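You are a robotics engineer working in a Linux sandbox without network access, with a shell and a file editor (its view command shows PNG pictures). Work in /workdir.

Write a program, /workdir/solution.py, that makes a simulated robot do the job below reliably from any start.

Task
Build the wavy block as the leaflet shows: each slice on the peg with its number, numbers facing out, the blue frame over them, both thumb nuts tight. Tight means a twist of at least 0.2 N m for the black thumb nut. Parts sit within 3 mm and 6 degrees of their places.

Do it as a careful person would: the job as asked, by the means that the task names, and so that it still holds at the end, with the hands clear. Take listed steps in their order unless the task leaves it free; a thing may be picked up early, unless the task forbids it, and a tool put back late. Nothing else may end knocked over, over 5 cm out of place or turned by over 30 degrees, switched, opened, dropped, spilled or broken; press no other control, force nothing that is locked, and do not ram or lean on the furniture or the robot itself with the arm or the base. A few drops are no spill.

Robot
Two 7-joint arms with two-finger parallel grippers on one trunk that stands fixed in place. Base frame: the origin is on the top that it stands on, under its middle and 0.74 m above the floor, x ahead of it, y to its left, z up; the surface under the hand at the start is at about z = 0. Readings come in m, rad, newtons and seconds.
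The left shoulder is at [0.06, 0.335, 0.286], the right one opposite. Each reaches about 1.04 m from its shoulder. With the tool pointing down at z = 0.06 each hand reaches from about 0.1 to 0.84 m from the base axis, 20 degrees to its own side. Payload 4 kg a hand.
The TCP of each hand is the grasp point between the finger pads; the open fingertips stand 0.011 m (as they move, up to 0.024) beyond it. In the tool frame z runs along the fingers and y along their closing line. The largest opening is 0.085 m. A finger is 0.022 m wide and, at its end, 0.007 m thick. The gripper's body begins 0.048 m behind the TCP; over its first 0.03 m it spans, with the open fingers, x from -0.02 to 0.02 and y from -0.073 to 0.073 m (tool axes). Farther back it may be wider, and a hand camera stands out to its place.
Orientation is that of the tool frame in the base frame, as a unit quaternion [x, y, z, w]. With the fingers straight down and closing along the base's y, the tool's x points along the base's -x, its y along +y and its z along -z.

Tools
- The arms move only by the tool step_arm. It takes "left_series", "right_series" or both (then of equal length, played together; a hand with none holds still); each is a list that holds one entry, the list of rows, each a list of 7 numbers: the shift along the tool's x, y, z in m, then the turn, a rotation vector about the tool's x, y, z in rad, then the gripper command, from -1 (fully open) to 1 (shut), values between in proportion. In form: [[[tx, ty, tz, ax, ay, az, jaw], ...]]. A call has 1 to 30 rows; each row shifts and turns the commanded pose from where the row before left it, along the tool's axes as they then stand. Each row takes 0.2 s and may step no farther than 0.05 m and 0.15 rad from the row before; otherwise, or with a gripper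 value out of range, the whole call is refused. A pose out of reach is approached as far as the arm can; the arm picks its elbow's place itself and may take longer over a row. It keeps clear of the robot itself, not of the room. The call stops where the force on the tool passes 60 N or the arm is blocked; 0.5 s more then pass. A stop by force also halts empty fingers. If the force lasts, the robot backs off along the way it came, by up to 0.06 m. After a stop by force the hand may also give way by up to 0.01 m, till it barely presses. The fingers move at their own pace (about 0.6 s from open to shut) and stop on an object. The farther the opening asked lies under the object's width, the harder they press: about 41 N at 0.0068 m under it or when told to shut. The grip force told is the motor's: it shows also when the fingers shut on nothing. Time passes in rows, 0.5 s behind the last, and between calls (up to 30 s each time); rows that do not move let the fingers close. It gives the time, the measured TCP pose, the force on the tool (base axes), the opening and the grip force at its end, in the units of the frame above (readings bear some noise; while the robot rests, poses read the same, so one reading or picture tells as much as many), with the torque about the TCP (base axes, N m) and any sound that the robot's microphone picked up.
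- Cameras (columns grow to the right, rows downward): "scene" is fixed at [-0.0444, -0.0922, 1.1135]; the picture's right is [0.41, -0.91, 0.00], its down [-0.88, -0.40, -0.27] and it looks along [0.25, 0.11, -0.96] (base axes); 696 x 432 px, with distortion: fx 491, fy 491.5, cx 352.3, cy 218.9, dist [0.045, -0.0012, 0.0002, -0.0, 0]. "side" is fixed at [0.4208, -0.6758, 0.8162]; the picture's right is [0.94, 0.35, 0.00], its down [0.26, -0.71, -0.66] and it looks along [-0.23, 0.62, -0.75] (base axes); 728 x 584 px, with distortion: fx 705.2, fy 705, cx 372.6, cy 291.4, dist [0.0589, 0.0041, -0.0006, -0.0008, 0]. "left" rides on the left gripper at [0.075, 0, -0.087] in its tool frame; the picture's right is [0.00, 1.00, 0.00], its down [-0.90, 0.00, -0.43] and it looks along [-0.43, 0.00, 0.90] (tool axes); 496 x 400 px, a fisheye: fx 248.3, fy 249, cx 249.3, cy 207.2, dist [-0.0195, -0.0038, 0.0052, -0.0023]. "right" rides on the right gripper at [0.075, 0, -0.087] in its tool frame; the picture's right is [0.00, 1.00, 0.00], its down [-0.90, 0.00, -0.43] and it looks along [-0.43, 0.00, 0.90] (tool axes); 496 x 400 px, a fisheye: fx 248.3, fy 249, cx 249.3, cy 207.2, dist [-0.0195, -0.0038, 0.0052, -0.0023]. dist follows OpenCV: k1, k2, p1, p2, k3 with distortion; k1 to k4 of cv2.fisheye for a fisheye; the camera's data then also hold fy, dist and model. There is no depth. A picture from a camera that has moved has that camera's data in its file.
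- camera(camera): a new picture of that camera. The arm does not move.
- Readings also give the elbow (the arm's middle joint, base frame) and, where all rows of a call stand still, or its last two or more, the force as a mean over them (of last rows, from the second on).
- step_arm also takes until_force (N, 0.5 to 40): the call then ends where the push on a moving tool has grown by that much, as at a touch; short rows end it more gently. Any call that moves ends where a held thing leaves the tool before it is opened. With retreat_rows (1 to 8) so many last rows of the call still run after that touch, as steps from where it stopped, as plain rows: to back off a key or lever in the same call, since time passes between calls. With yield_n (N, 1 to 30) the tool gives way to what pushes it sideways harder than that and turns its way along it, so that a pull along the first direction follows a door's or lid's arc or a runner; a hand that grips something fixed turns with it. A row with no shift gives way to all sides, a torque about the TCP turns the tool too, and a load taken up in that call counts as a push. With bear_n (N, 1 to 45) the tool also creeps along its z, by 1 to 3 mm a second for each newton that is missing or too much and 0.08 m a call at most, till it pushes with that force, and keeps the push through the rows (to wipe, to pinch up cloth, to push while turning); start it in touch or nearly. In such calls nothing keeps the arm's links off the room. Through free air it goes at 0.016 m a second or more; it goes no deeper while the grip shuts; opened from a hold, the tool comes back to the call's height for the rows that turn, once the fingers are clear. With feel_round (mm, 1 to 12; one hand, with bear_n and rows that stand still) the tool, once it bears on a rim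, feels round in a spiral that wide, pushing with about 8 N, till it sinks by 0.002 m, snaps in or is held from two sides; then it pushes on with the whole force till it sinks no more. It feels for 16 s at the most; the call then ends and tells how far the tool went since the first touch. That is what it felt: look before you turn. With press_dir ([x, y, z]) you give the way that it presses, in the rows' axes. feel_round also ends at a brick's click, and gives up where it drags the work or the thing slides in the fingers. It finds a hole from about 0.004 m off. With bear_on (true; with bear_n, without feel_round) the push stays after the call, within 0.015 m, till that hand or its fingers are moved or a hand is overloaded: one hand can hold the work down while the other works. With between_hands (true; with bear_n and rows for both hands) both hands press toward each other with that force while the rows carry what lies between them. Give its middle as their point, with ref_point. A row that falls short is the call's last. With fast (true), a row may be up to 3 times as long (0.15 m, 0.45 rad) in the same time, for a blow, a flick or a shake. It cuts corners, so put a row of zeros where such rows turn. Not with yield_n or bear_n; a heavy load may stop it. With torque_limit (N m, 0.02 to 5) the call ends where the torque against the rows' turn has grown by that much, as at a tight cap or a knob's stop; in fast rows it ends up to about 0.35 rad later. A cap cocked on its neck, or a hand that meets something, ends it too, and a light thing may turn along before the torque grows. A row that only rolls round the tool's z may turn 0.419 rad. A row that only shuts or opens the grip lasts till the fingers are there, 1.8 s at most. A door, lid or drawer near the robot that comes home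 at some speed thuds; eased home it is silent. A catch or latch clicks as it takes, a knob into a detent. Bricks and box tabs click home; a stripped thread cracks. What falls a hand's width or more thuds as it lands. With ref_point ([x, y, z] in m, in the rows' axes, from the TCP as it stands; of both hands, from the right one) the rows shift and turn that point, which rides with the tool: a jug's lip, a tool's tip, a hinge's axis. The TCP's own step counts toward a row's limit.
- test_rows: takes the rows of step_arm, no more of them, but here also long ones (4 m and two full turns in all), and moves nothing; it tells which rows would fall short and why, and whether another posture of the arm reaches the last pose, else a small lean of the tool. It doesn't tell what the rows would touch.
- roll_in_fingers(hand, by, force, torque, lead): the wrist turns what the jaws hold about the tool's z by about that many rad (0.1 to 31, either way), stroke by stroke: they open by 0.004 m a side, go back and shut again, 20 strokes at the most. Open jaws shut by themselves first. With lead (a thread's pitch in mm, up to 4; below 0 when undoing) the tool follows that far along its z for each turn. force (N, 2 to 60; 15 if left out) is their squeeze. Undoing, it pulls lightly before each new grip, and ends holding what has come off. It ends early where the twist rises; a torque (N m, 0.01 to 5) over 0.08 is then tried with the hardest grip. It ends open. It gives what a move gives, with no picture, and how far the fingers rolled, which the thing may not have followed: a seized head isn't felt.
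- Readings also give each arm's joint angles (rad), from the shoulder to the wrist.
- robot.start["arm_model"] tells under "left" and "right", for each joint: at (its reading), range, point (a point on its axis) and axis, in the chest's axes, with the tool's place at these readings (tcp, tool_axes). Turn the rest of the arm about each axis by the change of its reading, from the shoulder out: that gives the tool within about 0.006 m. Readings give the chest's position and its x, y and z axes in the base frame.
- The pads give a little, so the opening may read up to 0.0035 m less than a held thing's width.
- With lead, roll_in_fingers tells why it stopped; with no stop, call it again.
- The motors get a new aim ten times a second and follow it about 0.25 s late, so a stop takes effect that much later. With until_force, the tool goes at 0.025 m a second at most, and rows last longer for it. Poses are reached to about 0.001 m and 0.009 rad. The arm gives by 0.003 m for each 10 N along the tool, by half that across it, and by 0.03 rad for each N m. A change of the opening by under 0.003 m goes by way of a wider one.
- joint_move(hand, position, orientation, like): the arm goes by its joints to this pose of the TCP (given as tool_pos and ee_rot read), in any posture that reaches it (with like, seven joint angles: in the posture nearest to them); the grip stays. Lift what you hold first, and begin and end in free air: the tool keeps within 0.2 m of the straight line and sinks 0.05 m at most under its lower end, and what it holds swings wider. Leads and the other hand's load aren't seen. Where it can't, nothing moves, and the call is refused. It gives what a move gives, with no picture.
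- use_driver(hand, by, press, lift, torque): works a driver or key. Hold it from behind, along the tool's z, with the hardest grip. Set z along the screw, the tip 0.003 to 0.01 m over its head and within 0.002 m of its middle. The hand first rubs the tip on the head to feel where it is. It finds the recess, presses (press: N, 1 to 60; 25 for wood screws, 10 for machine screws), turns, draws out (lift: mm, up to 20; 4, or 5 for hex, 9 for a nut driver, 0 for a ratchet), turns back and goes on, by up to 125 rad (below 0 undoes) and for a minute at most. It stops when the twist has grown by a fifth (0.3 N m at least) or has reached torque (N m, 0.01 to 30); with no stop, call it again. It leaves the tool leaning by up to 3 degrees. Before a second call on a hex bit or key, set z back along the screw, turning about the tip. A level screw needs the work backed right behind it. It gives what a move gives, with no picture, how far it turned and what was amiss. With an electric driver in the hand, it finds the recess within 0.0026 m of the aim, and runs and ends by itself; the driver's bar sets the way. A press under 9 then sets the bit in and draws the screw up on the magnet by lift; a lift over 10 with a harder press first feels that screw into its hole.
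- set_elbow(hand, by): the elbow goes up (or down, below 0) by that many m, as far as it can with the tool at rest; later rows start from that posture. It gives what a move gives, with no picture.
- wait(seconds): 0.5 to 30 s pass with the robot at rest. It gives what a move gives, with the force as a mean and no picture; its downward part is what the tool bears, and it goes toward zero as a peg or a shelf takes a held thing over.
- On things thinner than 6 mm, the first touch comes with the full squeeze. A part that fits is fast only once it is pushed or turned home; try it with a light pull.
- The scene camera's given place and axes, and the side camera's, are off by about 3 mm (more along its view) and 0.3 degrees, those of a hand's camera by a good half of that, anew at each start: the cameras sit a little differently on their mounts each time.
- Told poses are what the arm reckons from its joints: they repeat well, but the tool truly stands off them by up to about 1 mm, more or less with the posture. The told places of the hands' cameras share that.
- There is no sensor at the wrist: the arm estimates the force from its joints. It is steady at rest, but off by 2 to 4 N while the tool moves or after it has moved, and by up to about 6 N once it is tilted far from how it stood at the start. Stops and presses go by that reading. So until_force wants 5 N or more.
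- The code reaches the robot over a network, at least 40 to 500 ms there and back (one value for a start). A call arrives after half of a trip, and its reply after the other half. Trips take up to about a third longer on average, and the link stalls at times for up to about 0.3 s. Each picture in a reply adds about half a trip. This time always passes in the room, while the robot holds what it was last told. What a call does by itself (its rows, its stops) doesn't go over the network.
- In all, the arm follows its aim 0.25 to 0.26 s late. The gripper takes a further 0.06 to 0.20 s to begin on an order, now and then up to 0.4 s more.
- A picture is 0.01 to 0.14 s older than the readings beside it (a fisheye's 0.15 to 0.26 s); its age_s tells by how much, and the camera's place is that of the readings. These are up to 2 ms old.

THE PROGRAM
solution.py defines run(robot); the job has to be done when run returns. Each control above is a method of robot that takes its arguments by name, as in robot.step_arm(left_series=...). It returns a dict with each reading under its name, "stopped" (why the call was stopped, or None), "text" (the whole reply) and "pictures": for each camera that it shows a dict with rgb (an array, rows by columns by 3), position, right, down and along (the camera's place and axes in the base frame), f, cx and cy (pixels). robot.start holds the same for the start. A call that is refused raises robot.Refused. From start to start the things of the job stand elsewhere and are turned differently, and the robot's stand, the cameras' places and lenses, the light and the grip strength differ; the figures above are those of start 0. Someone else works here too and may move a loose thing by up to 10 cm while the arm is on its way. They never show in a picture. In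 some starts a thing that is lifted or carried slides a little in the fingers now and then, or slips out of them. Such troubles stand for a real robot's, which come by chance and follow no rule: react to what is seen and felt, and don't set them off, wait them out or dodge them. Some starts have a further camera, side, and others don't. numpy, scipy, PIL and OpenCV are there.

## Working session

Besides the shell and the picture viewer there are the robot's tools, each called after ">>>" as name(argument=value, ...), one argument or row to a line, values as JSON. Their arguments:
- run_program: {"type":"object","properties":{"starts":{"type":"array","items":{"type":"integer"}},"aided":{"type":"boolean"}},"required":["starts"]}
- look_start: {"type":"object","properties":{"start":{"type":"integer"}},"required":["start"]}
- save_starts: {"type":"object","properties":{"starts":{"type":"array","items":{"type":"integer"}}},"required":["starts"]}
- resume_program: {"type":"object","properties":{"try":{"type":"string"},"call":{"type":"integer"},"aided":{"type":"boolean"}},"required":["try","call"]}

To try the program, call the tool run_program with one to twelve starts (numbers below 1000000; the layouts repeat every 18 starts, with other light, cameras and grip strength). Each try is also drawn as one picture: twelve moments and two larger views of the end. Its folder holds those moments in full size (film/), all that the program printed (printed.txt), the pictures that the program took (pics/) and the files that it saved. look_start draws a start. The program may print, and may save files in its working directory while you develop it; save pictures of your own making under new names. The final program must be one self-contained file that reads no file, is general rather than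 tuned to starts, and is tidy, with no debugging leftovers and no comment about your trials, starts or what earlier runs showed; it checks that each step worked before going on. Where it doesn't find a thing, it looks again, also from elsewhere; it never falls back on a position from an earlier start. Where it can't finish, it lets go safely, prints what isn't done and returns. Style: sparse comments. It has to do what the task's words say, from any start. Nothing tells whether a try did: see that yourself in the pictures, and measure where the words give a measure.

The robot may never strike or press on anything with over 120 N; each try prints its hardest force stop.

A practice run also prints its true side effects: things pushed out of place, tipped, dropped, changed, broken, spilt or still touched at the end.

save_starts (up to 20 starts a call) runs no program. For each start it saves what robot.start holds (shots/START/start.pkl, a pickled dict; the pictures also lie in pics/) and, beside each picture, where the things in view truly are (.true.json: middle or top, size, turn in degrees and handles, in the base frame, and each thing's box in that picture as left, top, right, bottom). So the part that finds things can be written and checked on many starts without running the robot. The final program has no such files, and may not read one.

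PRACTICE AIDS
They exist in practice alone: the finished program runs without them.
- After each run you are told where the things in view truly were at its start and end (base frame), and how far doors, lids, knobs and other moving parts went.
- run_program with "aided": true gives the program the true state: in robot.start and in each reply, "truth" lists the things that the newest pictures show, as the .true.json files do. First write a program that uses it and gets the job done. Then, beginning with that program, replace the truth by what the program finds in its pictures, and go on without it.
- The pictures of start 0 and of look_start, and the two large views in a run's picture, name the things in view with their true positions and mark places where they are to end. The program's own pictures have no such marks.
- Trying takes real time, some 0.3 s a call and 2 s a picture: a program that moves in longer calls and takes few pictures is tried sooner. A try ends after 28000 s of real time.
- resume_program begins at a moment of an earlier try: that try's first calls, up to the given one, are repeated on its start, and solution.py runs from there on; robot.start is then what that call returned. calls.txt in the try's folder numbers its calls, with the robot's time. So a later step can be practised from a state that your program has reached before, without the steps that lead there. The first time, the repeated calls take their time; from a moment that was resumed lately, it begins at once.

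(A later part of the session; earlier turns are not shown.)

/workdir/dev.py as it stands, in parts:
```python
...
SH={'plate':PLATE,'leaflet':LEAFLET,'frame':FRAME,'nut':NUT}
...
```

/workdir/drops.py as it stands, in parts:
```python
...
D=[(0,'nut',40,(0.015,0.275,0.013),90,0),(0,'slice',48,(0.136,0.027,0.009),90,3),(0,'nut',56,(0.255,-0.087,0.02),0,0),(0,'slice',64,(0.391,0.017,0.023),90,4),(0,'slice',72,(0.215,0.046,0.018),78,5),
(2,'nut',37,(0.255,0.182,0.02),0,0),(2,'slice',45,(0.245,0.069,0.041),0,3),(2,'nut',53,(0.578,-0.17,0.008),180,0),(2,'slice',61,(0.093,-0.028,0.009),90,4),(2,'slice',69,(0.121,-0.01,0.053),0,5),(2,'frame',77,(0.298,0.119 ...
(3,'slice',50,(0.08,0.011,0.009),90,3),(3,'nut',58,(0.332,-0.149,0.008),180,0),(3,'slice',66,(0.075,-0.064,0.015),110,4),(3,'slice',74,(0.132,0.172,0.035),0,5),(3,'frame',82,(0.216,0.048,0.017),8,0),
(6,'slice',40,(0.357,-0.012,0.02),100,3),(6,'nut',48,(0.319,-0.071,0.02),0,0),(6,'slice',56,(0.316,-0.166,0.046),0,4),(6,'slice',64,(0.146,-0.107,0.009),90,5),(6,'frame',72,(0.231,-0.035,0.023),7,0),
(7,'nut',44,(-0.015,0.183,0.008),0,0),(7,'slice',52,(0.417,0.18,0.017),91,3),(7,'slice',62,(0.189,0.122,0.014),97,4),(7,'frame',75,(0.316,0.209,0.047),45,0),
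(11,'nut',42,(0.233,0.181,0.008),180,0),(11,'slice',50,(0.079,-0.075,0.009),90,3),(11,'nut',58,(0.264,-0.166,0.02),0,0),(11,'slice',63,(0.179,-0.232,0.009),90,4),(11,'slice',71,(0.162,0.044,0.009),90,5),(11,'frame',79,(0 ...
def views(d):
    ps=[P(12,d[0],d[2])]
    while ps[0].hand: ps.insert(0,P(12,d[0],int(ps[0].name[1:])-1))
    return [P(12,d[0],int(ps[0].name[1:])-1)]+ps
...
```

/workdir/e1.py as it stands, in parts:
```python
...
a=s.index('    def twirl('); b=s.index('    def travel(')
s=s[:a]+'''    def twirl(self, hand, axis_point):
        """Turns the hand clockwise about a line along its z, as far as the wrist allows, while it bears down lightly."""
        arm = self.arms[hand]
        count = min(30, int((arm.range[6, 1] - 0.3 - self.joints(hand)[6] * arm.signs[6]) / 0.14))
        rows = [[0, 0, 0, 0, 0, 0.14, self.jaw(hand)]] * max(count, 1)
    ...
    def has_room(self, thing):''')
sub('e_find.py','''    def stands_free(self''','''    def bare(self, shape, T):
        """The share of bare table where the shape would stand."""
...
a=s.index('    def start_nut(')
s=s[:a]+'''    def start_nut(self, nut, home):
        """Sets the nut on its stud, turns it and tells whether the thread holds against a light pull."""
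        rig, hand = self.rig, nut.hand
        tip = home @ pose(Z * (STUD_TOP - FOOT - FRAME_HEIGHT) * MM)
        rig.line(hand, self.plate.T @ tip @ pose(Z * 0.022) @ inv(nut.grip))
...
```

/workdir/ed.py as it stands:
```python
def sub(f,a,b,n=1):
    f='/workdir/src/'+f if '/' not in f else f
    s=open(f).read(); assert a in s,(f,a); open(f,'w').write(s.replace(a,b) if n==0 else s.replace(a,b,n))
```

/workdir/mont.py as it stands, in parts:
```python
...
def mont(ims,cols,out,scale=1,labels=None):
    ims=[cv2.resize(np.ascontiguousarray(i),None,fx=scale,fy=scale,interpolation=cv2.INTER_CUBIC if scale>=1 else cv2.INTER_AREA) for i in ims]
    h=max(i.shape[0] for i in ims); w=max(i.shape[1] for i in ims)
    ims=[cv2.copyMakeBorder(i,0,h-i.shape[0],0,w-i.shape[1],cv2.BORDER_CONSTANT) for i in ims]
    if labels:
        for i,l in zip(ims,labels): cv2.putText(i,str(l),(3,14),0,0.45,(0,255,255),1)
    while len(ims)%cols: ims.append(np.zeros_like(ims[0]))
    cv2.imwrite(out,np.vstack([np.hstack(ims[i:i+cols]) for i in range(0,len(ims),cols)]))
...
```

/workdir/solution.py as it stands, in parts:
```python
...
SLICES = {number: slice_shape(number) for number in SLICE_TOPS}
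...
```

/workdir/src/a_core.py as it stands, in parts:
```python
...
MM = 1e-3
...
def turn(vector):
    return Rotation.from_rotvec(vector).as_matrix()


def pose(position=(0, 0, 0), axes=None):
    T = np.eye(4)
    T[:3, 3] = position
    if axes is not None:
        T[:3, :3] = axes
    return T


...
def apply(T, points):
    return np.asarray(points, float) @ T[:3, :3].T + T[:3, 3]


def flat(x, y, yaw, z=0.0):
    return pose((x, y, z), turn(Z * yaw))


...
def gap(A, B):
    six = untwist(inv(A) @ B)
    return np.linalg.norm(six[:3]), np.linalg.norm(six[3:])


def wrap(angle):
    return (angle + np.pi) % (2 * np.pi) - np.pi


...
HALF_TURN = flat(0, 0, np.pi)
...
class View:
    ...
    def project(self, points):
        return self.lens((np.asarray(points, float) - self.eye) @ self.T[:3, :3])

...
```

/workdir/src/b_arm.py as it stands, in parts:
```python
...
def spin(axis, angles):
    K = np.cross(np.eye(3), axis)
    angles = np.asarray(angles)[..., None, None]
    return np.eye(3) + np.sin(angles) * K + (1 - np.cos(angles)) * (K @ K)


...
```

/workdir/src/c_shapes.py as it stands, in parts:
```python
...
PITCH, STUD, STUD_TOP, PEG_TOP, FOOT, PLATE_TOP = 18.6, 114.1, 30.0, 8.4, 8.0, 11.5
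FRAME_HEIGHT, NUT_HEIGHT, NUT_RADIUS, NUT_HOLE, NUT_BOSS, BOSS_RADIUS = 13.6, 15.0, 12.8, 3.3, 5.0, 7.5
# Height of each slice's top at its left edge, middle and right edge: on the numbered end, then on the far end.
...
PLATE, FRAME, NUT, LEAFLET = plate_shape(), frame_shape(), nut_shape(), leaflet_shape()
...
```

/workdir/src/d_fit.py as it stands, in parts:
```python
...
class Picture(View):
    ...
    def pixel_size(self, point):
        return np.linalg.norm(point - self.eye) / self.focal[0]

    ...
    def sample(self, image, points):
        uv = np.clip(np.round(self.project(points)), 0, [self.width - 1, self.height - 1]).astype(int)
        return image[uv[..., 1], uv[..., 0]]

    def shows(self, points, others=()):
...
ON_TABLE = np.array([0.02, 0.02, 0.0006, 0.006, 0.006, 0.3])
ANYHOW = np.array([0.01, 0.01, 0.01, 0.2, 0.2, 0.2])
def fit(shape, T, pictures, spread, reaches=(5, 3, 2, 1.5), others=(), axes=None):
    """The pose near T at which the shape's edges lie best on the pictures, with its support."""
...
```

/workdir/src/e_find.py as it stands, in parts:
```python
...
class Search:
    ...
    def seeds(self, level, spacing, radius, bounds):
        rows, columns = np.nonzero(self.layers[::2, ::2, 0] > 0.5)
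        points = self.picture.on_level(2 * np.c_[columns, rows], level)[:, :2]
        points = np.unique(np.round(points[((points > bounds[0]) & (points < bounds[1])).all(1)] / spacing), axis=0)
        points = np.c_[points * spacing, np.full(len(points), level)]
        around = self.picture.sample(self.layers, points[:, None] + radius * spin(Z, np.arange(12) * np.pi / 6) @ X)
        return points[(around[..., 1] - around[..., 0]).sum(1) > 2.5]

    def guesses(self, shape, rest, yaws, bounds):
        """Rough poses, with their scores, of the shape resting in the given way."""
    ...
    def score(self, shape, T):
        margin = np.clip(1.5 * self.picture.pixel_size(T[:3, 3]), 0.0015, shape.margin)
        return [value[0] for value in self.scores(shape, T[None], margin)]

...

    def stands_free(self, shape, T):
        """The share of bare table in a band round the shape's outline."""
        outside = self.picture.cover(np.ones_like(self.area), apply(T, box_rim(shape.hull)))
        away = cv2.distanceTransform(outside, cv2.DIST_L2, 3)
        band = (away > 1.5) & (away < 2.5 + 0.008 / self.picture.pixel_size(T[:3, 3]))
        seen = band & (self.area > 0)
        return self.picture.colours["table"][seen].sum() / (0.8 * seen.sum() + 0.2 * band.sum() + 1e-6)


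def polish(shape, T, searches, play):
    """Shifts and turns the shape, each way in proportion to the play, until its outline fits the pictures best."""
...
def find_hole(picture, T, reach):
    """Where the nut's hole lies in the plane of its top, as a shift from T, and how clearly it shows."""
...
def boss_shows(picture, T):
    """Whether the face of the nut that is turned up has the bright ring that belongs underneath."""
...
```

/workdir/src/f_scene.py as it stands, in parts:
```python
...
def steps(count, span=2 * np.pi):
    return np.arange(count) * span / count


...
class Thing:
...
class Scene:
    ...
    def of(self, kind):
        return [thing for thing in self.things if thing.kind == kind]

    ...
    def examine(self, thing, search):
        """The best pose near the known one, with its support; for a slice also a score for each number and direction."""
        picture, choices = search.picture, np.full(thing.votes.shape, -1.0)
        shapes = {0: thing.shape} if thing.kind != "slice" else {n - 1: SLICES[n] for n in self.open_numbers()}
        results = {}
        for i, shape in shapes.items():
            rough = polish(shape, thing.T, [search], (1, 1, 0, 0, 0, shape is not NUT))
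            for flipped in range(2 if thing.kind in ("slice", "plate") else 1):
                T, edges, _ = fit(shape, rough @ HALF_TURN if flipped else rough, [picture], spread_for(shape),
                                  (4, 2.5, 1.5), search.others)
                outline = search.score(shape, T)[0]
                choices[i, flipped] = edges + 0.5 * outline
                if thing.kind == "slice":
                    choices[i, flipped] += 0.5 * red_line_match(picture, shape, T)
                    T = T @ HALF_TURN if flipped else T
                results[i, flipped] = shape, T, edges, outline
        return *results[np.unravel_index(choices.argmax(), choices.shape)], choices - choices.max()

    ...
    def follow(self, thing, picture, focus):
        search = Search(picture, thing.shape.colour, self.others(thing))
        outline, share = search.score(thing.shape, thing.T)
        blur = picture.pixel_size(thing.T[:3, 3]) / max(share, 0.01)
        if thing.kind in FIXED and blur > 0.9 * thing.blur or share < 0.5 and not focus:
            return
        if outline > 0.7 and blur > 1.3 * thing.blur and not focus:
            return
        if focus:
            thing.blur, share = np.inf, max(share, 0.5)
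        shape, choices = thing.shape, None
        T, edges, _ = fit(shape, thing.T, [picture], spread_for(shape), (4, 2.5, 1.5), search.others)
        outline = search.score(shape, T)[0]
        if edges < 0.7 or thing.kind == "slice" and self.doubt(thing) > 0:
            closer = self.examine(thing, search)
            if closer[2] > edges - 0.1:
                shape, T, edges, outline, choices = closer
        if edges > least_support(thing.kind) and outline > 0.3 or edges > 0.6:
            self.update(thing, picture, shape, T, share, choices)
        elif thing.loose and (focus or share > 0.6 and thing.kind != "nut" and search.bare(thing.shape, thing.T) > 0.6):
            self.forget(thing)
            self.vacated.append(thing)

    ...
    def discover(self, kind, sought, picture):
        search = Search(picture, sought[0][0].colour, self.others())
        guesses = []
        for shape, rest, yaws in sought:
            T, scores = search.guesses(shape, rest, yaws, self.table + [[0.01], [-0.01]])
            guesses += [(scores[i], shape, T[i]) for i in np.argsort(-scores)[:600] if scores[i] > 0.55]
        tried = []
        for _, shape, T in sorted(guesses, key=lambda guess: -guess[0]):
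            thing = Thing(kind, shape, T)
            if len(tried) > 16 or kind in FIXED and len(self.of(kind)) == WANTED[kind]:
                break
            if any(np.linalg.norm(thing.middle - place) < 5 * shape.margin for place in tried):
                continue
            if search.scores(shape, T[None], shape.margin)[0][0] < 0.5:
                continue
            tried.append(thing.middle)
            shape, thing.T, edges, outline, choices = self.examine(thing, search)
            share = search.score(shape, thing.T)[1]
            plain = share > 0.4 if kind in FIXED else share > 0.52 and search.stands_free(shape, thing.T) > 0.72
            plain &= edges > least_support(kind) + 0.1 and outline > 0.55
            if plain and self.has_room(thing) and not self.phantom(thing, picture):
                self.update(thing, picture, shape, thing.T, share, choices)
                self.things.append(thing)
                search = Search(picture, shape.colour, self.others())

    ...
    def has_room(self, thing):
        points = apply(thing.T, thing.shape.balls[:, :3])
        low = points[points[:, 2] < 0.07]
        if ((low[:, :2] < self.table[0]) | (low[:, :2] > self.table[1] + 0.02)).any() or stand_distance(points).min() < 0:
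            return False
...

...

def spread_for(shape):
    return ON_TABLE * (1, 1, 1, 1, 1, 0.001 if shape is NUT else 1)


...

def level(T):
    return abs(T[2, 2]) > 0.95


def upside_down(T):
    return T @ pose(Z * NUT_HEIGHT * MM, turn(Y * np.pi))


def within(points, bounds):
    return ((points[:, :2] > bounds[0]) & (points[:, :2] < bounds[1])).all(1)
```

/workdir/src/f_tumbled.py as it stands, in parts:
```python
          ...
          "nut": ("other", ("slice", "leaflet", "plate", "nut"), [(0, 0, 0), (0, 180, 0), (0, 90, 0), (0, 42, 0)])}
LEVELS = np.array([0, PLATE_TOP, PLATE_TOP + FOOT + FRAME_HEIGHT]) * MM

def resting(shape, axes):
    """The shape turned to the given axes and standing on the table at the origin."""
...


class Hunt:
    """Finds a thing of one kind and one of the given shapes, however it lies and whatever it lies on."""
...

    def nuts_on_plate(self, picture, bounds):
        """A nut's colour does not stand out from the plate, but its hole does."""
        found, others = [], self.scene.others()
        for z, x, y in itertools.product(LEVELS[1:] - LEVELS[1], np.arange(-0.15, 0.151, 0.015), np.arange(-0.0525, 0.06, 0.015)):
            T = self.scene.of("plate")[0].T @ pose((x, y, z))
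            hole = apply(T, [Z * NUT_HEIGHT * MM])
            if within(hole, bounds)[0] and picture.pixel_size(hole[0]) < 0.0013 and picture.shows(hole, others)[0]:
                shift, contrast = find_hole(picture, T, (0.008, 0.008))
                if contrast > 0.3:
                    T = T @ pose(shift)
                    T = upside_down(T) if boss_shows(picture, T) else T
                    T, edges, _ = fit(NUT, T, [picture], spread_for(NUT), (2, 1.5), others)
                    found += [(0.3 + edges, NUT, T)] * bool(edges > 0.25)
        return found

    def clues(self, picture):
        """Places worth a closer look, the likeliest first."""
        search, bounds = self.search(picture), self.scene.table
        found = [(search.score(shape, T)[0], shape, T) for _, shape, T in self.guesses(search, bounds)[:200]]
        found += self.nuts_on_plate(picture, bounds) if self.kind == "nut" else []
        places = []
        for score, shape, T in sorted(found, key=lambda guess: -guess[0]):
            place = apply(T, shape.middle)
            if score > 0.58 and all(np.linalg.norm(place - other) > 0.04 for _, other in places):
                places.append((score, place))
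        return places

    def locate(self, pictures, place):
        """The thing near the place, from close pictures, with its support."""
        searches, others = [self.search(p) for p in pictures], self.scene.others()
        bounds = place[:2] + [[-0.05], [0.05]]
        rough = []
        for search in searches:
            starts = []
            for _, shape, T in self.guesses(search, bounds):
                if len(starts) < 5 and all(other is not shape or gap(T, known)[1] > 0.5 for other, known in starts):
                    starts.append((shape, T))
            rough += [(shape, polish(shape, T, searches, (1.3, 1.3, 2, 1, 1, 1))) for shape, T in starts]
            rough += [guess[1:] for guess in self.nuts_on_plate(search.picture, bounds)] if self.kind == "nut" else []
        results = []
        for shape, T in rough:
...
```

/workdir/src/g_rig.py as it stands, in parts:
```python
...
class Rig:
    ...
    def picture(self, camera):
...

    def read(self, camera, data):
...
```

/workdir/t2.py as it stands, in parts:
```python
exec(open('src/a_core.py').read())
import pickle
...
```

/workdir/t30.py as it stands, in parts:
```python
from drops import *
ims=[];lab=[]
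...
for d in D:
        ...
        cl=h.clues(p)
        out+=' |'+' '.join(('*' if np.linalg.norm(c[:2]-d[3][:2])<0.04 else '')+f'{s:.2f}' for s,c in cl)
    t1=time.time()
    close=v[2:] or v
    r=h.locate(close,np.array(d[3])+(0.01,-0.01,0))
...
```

View /workdir/v/a.png

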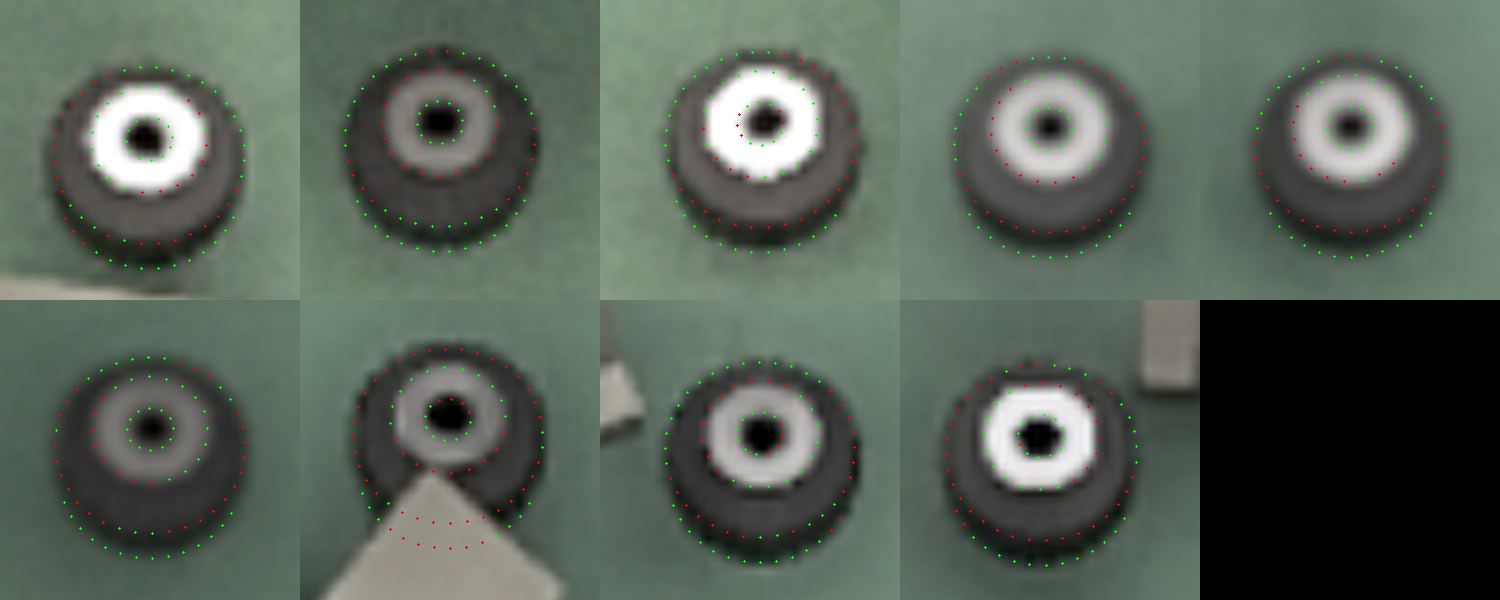

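```bash
cd /workdir; python3 - <<'E'
from ed import sub
sub('c_shapes.py','3.3, 5.0, 7.5','3.3, 5.0, 7.0')
sub('e_find.py','''    def stands_free(self, shape, T):
        """The share of bare table in a band round the shape's outline."""''','''    def stands_free(self, shape, T, ground):
        """The share of the ground's colour in a band round the shape's outline."""''')
sub('e_find.py','self.picture.colours["table"][seen].sum()','ground[seen].sum()')
sub('e_find.py','points[((points > bounds[0]) & (points < bounds[1])).all(1)]','points[within(points, bounds)]')
s=open('src/f_scene.py').read()
s=s[:s.index('def spread_for')]+'''def spread_for(shape, T):
    return ON_TABLE * (1, 1, 1, 1, 1, 0.001 if shape is NUT and level(T) else 1)


def least_support(kind):
    return 0.25 if kind == "nut" else 0.48


def upside_down(T):
    return T @ pose(Z * NUT_HEIGHT * MM, turn(Y * np.pi))
'''
s=s.replace('''[picture], spread_for(shape),
                                  (4''','''[picture], spread_for(shape, rough),
                                  (4''').replace('spread_for(shape), (4','spread_for(shape, thing.T), (4')
s=s.replace('search.stands_free(shape, thing.T)','search.stands_free(shape, thing.T, picture.colours["table"])')
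open('src/f_scene.py','w').write(s)
sub('a_core.py','''def wrap(angle):''','''def level(T):
    return abs(T[2, 2]) > 0.95


def within(points, bounds):
    return ((points[..., :2] > bounds[0]) & (points[..., :2] < bounds[1])).all(-1)


def wrap(angle):''')
s=open('src/f_tumbled.py').read()
s=s[:s.index('    def nuts_on_plate')]+'''    def nuts_on_plate(self, picture, bounds):
        """A nut's colour does not stand out from the plate, but its hole does."""
        found, others = [], self.scene.others()
        for x, y, z in itertools.product(np.arange(-10, 11) * 0.015, np.arange(-3.5, 4) * 0.015, LEVELS[1:] - LEVELS[1]):
            T = self.scene.of("plate")[0].T @ pose((x, y, z))
            hole = apply(T, [Z * NUT_HEIGHT * MM])
            if within(hole, bounds) and picture.pixel_size(hole) < 0.0013 and picture.shows(hole, others):
                shift, contrast = find_hole(picture, T, (0.008, 0.008))
                T = T @ pose(shift)
                disc = picture.sample(picture.colours["dull"], apply(T, 0.01 * (Z + spin(Z, steps(12)) @ X)))
                if contrast > 0.3 and disc.mean() > 0.85 and self.scene.has_room(Thing("nut", NUT, T)):
                    found.append(upside_down(T) if boss_shows(picture, T) else T)
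        return found

    def clues(self, picture):
        """Places worth a closer look, with their merits."""
        search, others, bounds = self.search(picture), self.scene.others(), self.scene.table
        ground, tried, found = 1 - picture.colours[self.colour], [], []
        for _, shape, T in self.guesses(search, bounds):
            place = apply(T, shape.middle)
            if len(tried) < 12 and all(np.linalg.norm(place - other) > 0.025 for other in tried):
                if search.stands_free(shape, T, ground) > 0.6:
                    tried.append(place)
                    T = polish(shape, T, [search], TUMBLE)
                    T, edges, _ = fit(shape, T, [picture], ANYHOW, (4, 2.5, 1.5), others)
                    outline, share = search.score(shape, T)
                    merit = (edges + outline + search.stands_free(shape, T, ground)) / 3
                    found += [(merit, apply(T, shape.middle))] * bool(share > 0.4)
        for T in self.nuts_on_plate(picture, bounds) if self.kind == "nut" else []:
            T, edges, _ = fit(NUT, T, [picture], spread_for(NUT, T), (2, 1.5), others)
            found.append((0.25 + edges, apply(T, NUT.middle)))
        return [clue for clue in found if clue[0] > 0.6]

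    def locate(self, pictures, place):
        """The thing that close pictures show near the place, if there is one."""
        searches, bounds = [self.search(p) for p in pictures], place[:2] + [[-0.04], [0.04]]
        rough = []
        for search in searches:
            starts = []
            for _, shape, T in self.guesses(search, bounds):
                if len(starts) < 5 and all(other is not shape or gap(T, known)[1] > 0.5 for other, known in starts):
                    starts.append((shape, T))
            rough += [(shape, polish(shape, T, searches, TUMBLE)) for shape, T in starts]
            rough += [(NUT, T) for T in self.nuts_on_plate(search.picture, bounds)] if self.kind == "nut" else []
        rough += [(shape, T @ HALF_TURN) for shape, T in rough if self.kind == "slice"]
        best, found = 0, None
        for shape, T in rough:
            T, edges = self.settle(shape, T, pictures)
            outline = np.mean([search.score(shape, T)[0] for search in searches])
            thing = Thing(self.kind, shape, T)
            if edges > least_support(self.kind) + 0.1 and edges + 0.5 * outline > max(best, 0.6) and self.scene.has_room(thing):
                best, found = edges + 0.5 * outline, thing
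                found.blur, found.dbg = pictures[0].pixel_size(thing.middle), (edges, outline)
        return found

    def settle(self, shape, T, pictures):
        """Fits the shape freely, and again as resting on a level; takes the latter unless it does clearly worse."""
        others = self.scene.others()
        free, free_edges, _ = fit(shape, T, pictures, ANYHOW, others=others)
        up, middle = free[2, :3], apply(free, shape.middle)
        if shape is NUT:
            free = free @ flat(0, 0, np.arctan2(up[1], up[0]))
            up = free[2, :3]
        way = max((X, -X, Z, -Z), key=lambda way: way @ up)
        T = resting(shape, free[:3, :3] @ turn(np.cross(way, up) / np.sinc(np.arccos(min(way @ up, 1)) / np.pi)))
        shift = middle - apply(T, shape.middle)
        T = pose((*shift[:2], LEVELS[np.abs(LEVELS - shift[2]).argmin()])) @ T
        if shape is NUT and level(T):
            T = flat(*middle[:2], 0, apply(T, NUT.middle)[2] - NUT.middle[2])
            T = upside_down(T) if np.mean([boss_shows(p, T) for p in pictures]) > 0.5 else T
        T, edges, _ = fit(shape, T, pictures, spread_for(shape, T), (3, 2, 1.5), others)
        return (T, edges) if edges > free_edges - 0.12 else (free, free_edges - 0.12)
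'''
s=s.replace('''LEVELS = np''','''TUMBLE = np.array([1.3, 1.3, 2, 1, 1, 1])
LEVELS = np''')
open('src/f_tumbled.py','w').write(s)
s=open('t30.py').read()
s=s.replace("for s,c in cl)","for s,c in sorted(cl,key=lambda c:-c[0]))").replace("T=r[4];","r=(0,*r.dbg,r.shape,r.T); T=r[4];").replace("close=v[2:] or v","close=v[2:] if len(v)>3 else [p for p in v if p.hand]")
open('t30.py','w').write(s)
E
python3 t30.py
```

```text
(0, 'nut', 40) NONE  |0.75 0.73 0.65 0.65 0.64 0.61 0.61 |*0.71 0.61 0.61
0 48 slice n=3 edges 0.69 outline 0.73 err [-0. -0.  1.] tilt 90/90 t=3,3  |0.82 *0.77 0.71 *0.66 0.61 |*0.83 0.81 0.80 0.75 0.68 0.66 0.66 0.65 *0.65 *0.64 |*0.80 *0.71 0.64 *0.63
0 56 nut n=3 edges 0.61 outline 0.25 err [ 2. -1.  1.] tilt 5/0 t=7,2  |*0.91 0.75 *0.70 *0.68 0.60 |0.64 0.62 0.61 |*0.82 0.75 0.73 0.67 0.63
0 64 slice n=3 edges 0.69 outline 0.78 err [0. 0. 0.] tilt 90/90 t=3,3  |*0.87 0.75 0.74 0.68 0.63 *0.60 |0.85 0.80 0.80 0.74 0.63 |*0.76 0.68 0.67
0 72 slice n=3 edges 0.62 outline 0.76 err [ 2. -1.  1.] tilt 77/78 t=4,3  |0.86 *0.78 0.68 0.67 0.65 0.63 *0.62 |*0.78 0.72 *0.66 0.61 |0.84 *0.67 0.64
2 37 nut n=3 edges 0.65 outline 0.00 err [ 1. -0.  0.] tilt 5/0 t=8,4  |*0.93 0.69 0.67 0.67 0.67 0.65 0.64 | |*0.86 0.68 0.68 0.61
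2 45 slice n=3 edges 0.70 outline 0.76 err [-0. -1. -1.] tilt 0/0 t=2,3  |*0.72 *0.65 *0.60 |0.79 *0.76 *0.67 0.67 0.66 0.66 0.65 0.62 *0.62 0.62 |*0.61
2 53 nut n=3 edges 0.78 outline 0.79 err [1. 1. 0.] tilt 180/180 t=7,2  |1.00 *0.73 0.68 0.66 0.66 0.64 0.62 |*0.75 |0.68 *0.64 0.63 0.60
2 61 slice n=3 edges 0.72 outline 0.69 err [-0. -1.  0.] tilt 90/90 t=2,2  |0.81 *0.79 *0.69 0.63 |*0.81 0.78 0.68 0.65 *0.64 0.64 0.63 *0.61 0.61 *0.60 |*0.76 *0.65
(2, 'slice', 69) NONE  | |0.75 0.71 0.70 0.66 0.65 0.64 0.64 0.64 0.62 0.62 |*0.64
2 77 frame n=3 edges 0.71 outline 0.89 err [0. 1. 1.] tilt 8/8 t=2,2  |*0.89 *0.88 *0.81 | |*0.89 *0.89 *0.89 *0.67
3 50 slice n=3 edges 0.75 outline 0.72 err [-1. -0. -0.] tilt 90/90 t=3,3  |0.77 *0.73 0.68 0.64 0.62 |0.79 *0.79 0.75 0.71 0.71 0.62 0.62 0.61 |*0.83 0.66
3 58 nut n=3 edges 0.78 outline 0.86 err [-0. -0. -0.] tilt 180/180 t=6,2  |*0.81 0.71 0.67 0.64 |0.68 |*0.88 0.68 0.63 0.62 0.60
3 66 slice n=3 edges 0.71 outline 0.71 err [-1. -0.  1.] tilt 110/110 t=3,3  |0.72 0.65 0.64 |0.77 *0.74 *0.62 0.61 |*0.66 *0.64
3 74 slice n=3 edges 0.74 outline 0.95 err [-0. -0.  0.] tilt 0/0 t=3,3  |*0.88 *0.86 0.83 0.73 0.73 0.72 0.65 0.62 0.61 |*0.89 0.72 0.72 |*0.92 0.78 *0.77 0.71 *0.66
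3 82 frame n=3 edges 0.73 outline 0.94 err [-0. -1.  1.] tilt 8/8 t=3,2  |*0.95 *0.95 *0.95 *0.78 *0.68 |*0.94 *0.94 *0.93 |*0.93 *0.93 *0.67 *0.63
6 40 slice n=3 edges 0.63 outline 0.81 err [ 1. -0.  2.] tilt 101/100 t=2,3  |*0.86 0.68 0.62 |*0.85 0.81 0.72 0.72 0.67 0.65 0.61 |*0.85
6 48 nut n=3 edges 0.64 outline 0.00 err [-1.  1.  2.] tilt 4/0 t=7,3  |0.75 *0.74 *0.74 0.70 0.68 0.63 |0.88 |*0.78 *0.77 0.76 0.72
6 56 slice n=3 edges 0.78 outline 0.81 err [-1. -0.  1.] tilt 0/0 t=3,4  |0.82 0.79 *0.77 0.77 0.68 0.66 0.64 0.62 0.61 |0.77 0.75 0.72 0.70 0.67 |0.70 *0.66 0.62 0.61
6 64 slice n=3 edges 0.77 outline 0.80 err [ 1. -0.  2.] tilt 90/90 t=3,3  |0.87 *0.86 0.80 0.78 0.77 0.75 0.67 0.63 0.61 |0.70 0.69 |*0.84 0.79 0.79 0.76 0.71 0.69 0.64
6 72 frame n=3 edges 0.74 outline 0.94 err [1. 0. 2.] tilt 7/7 t=3,2  |*0.94 *0.94 *0.93 *0.60 |*0.94 *0.94 *0.92 |*0.94 *0.93 *0.92
7 44 nut n=1 edges 0.61 outline 0.61 err [ 2.  3. -1.] tilt 0/0 t=4,0  |0.65 *0.63 |*0.82
7 52 slice n=3 edges 0.64 outline 0.82 err [-1.  1. -1.] tilt 91/91 t=2,4  |0.69 0.65 0.65 |0.85 0.83 0.80 0.75 *0.71 0.68 0.67 0.65 0.65 *0.64 *0.63 0.61 |*0.68
(7, 'slice', 62) NONE  |*0.78 0.75 *0.69 0.63 0.61 |0.82 *0.80 0.77 0.73 0.69 *0.63 |*0.84 0.77 *0.64 0.62 0.62
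7 75 frame n=3 edges 0.61 outline 0.84 err [ 0. -0. -1.] tilt 45/45 t=3,2  | | |*0.66
11 42 nut n=3 edges 0.77 outline 0.80 err [ 2.  1. -0.] tilt 180/180 t=7,2  |*0.80 |0.63 |0.76 *0.74 0.66 0.65 0.60
11 50 slice n=3 edges 0.72 outline 0.75 err [ 1.  1. -0.] tilt 90/90 t=3,4  |*0.73 0.71 0.70 *0.68 0.66 |*0.77 0.71 0.70 *0.66 0.65 0.65 0.65 0.63 *0.62 0.62 |*0.75 *0.69
11 58 nut n=3 edges 0.64 outline 0.00 err [ 1.  1. -1.] tilt 0/0 t=8,4  |*0.91 *0.86 0.70 0.67 |0.83 |*0.81 *0.80 *0.72 0.66 0.64 0.63 0.63 0.61 *0.61
(11, 'slice', 63) NONE  |0.65 0.63 |0.83 0.76 0.73 0.72 0.70 *0.65 0.64 0.64 0.60
11 71 slice n=3 edges 0.71 outline 0.73 err [ 2.  1. -0.] tilt 90/90 t=2,3  |*0.84 0.74 *0.65 |0.71 0.70 0.62 |*0.81
11 79 frame n=3 edges 0.89 outline 0.95 err [1. 0. 0.] tilt 0/0 t=3,2  |*0.93 *0.93 *0.74 *0.61 | |*0.94 *0.93 *0.71
```

```bash
cd /workdir; ls src; cat src/f_tumbled.py | head -50; cat t30.py
```

```text
a_core.py
b_arm.py
c_shapes.py
d_fit.py
e_find.py
f_scene.py
f_tumbled.py
g_rig.py
h_plan.py
i_job.py
z_debug.py
# ---------------------------------------------------------------- things that have fallen

# For each kind: its colour, the kinds that could be taken for it or hide it, and its ways to rest, as turns in degrees.
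FALLEN = {"slice": ("wood", ("slice", "leaflet"), [(0, 0, 0), (0, 90, 0), (100, 0, 0), (180, 0, 0)]),
          "frame": ("blue", ("slice", "leaflet"), [(0, 0, 0), (0, 8, 0), (20, 0, 0), (45, 0, 0)]),
          "nut": ("other", ("slice", "leaflet", "plate", "nut"), [(0, 0, 0), (0, 180, 0), (0, 90, 0), (0, 42, 0)])}
TUMBLE = np.array([1.3, 1.3, 2, 1, 1, 1])
LEVELS = np.array([0, PLATE_TOP, PLATE_TOP + FOOT + FRAME_HEIGHT]) * MM


def resting(shape, axes):
    """The shape turned to the given axes and standing on the table at the origin."""
    return pose(-Z * (shape.points @ axes[2]).min(), axes)


class Hunt:
    """Finds a thing of one kind and one of the given shapes, however it lies and whatever it lies on."""

    def __init__(self, scene, kind, shapes):
        self.scene, self.kind, self.shapes = scene, kind, shapes
        self.colour, self.masked, turns = FALLEN[kind]
        self.rests = turn(np.radians(turns))

    def search(self, picture):
        return Search(picture, self.colour, [(t.shape, t.T) for t in self.scene.things if t.kind in self.masked])

    def guesses(self, search, bounds):
        """Scores, shapes and rough poses, the best first."""
        found = []
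        for shape, axes in itertools.product(self.shapes, self.rests):
            yaws = steps(1 if shape is NUT and level(pose(axes=axes)) else 48 if shape is FRAME else 24)
            T, scores = search.guesses(shape, resting(shape, axes), yaws, bounds)
            found += [(scores[i], shape, T[i]) for i in np.argsort(-scores)[:150] if scores[i] > 0.5]
        return sorted(found, key=lambda guess: -guess[0])

    def nuts_on_plate(self, picture, bounds):
        """A nut's colour does not stand out from the plate, but its hole does."""
        found, others = [], self.scene.others()
        for x, y, z in itertools.product(np.arange(-10, 11) * 0.015, np.arange(-3.5, 4) * 0.015, LEVELS[1:] - LEVELS[1]):
            T = self.scene.of("plate")[0].T @ pose((x, y, z))
            hole = apply(T, [Z * NUT_HEIGHT * MM])
            if within(hole, bounds) and picture.pixel_size(hole) < 0.0013 and picture.shows(hole, others):
                shift, contrast = find_hole(picture, T, (0.008, 0.008))
                T = T @ pose(shift)
                disc = picture.sample(picture.colours["dull"], apply(T, 0.01 * (Z + spin(Z, steps(12)) @ X)))
                if contrast > 0.3 and disc.mean() > 0.85 and self.scene.has_room(Thing("nut", NUT, T)):
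                    found.append(upside_down(T) if boss_shows(picture, T) else T)
        return found

    def clues(self, picture):
from drops import *
ims=[];lab=[]
sel=sys.argv[1:] 
for d in D:
    if sel and d[1] not in sel and str(d[0])+'_'+str(d[2]) not in sel: continue
    v=views(d); sc=Scene(); sc.things=v[-1].things; sc.table=v[-1].rec['table']
    h=Hunt(sc,d[1],[SLICES[d[5]] if d[5] else SH[d[1]]])
    t0=time.time(); out=''
    for p in v[:3]:
        cl=h.clues(p)
        out+=' |'+' '.join(('*' if np.linalg.norm(c[:2]-d[3][:2])<0.04 else '')+f'{s:.2f}' for s,c in sorted(cl,key=lambda c:-c[0]))
    t1=time.time()
    close=v[2:] if len(v)>3 else [p for p in v if p.hand]
    r=h.locate(close,np.array(d[3])+(0.01,-0.01,0))
    if r:
        r=(0,*r.dbg,r.shape,r.T); T=r[4]; e=(apply(T,r[3].middle)-d[3])*1000
        print(d[0],d[2],d[1],f'n={len(close)} edges {r[1]:.2f} outline {r[2]:.2f} err {e.round(0)} tilt {np.degrees(np.arccos(T[2,2])):.0f}/{d[4]} t={t1-t0:.0f},{time.time()-t1:.0f}',out)
        ims.append(overlay(close[-1],[(r[3],T)],d[3],{'nut':0.03,'slice':0.06,'frame':0.14}[d[1]],220)); lab.append(f'{d[0]} {d[2]}')
    else: print(d[:3],'NONE',out)
mont(ims,6,'v/a.png',1,lab)
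```

```bash
cd /workdir; cat > t31.py <<'E'
from drops import *
ims=[]
for i in map(int,sys.argv[1:]):
    d=D[i]; v=views(d); sc=Scene(); sc.things=v[-1].things; sc.table=v[-1].rec['table']
    h=Hunt(sc,d[1],[SLICES[d[5]] if d[5] else SH[d[1]]])
    for p in v[:2]:
        im=np.ascontiguousarray(p.rgb[:,:,::-1]).copy(); a=h.search(p).area
        im[a==0]=im[a==0]*0.6+(60,0,60)
        for s,c in h.clues(p):
            u=tuple(np.int32(p.project(c))); cv2.circle(im,u,9,(0,255,255),1); cv2.putText(im,f'{s*100:.0f}',(u[0]+8,u[1]),0,0.4,(0,255,255))
        ims.append(im)
mont(ims,2,'v/a.png',1)
E
python3 t31.py 1 22
```

```text
(no output)
```

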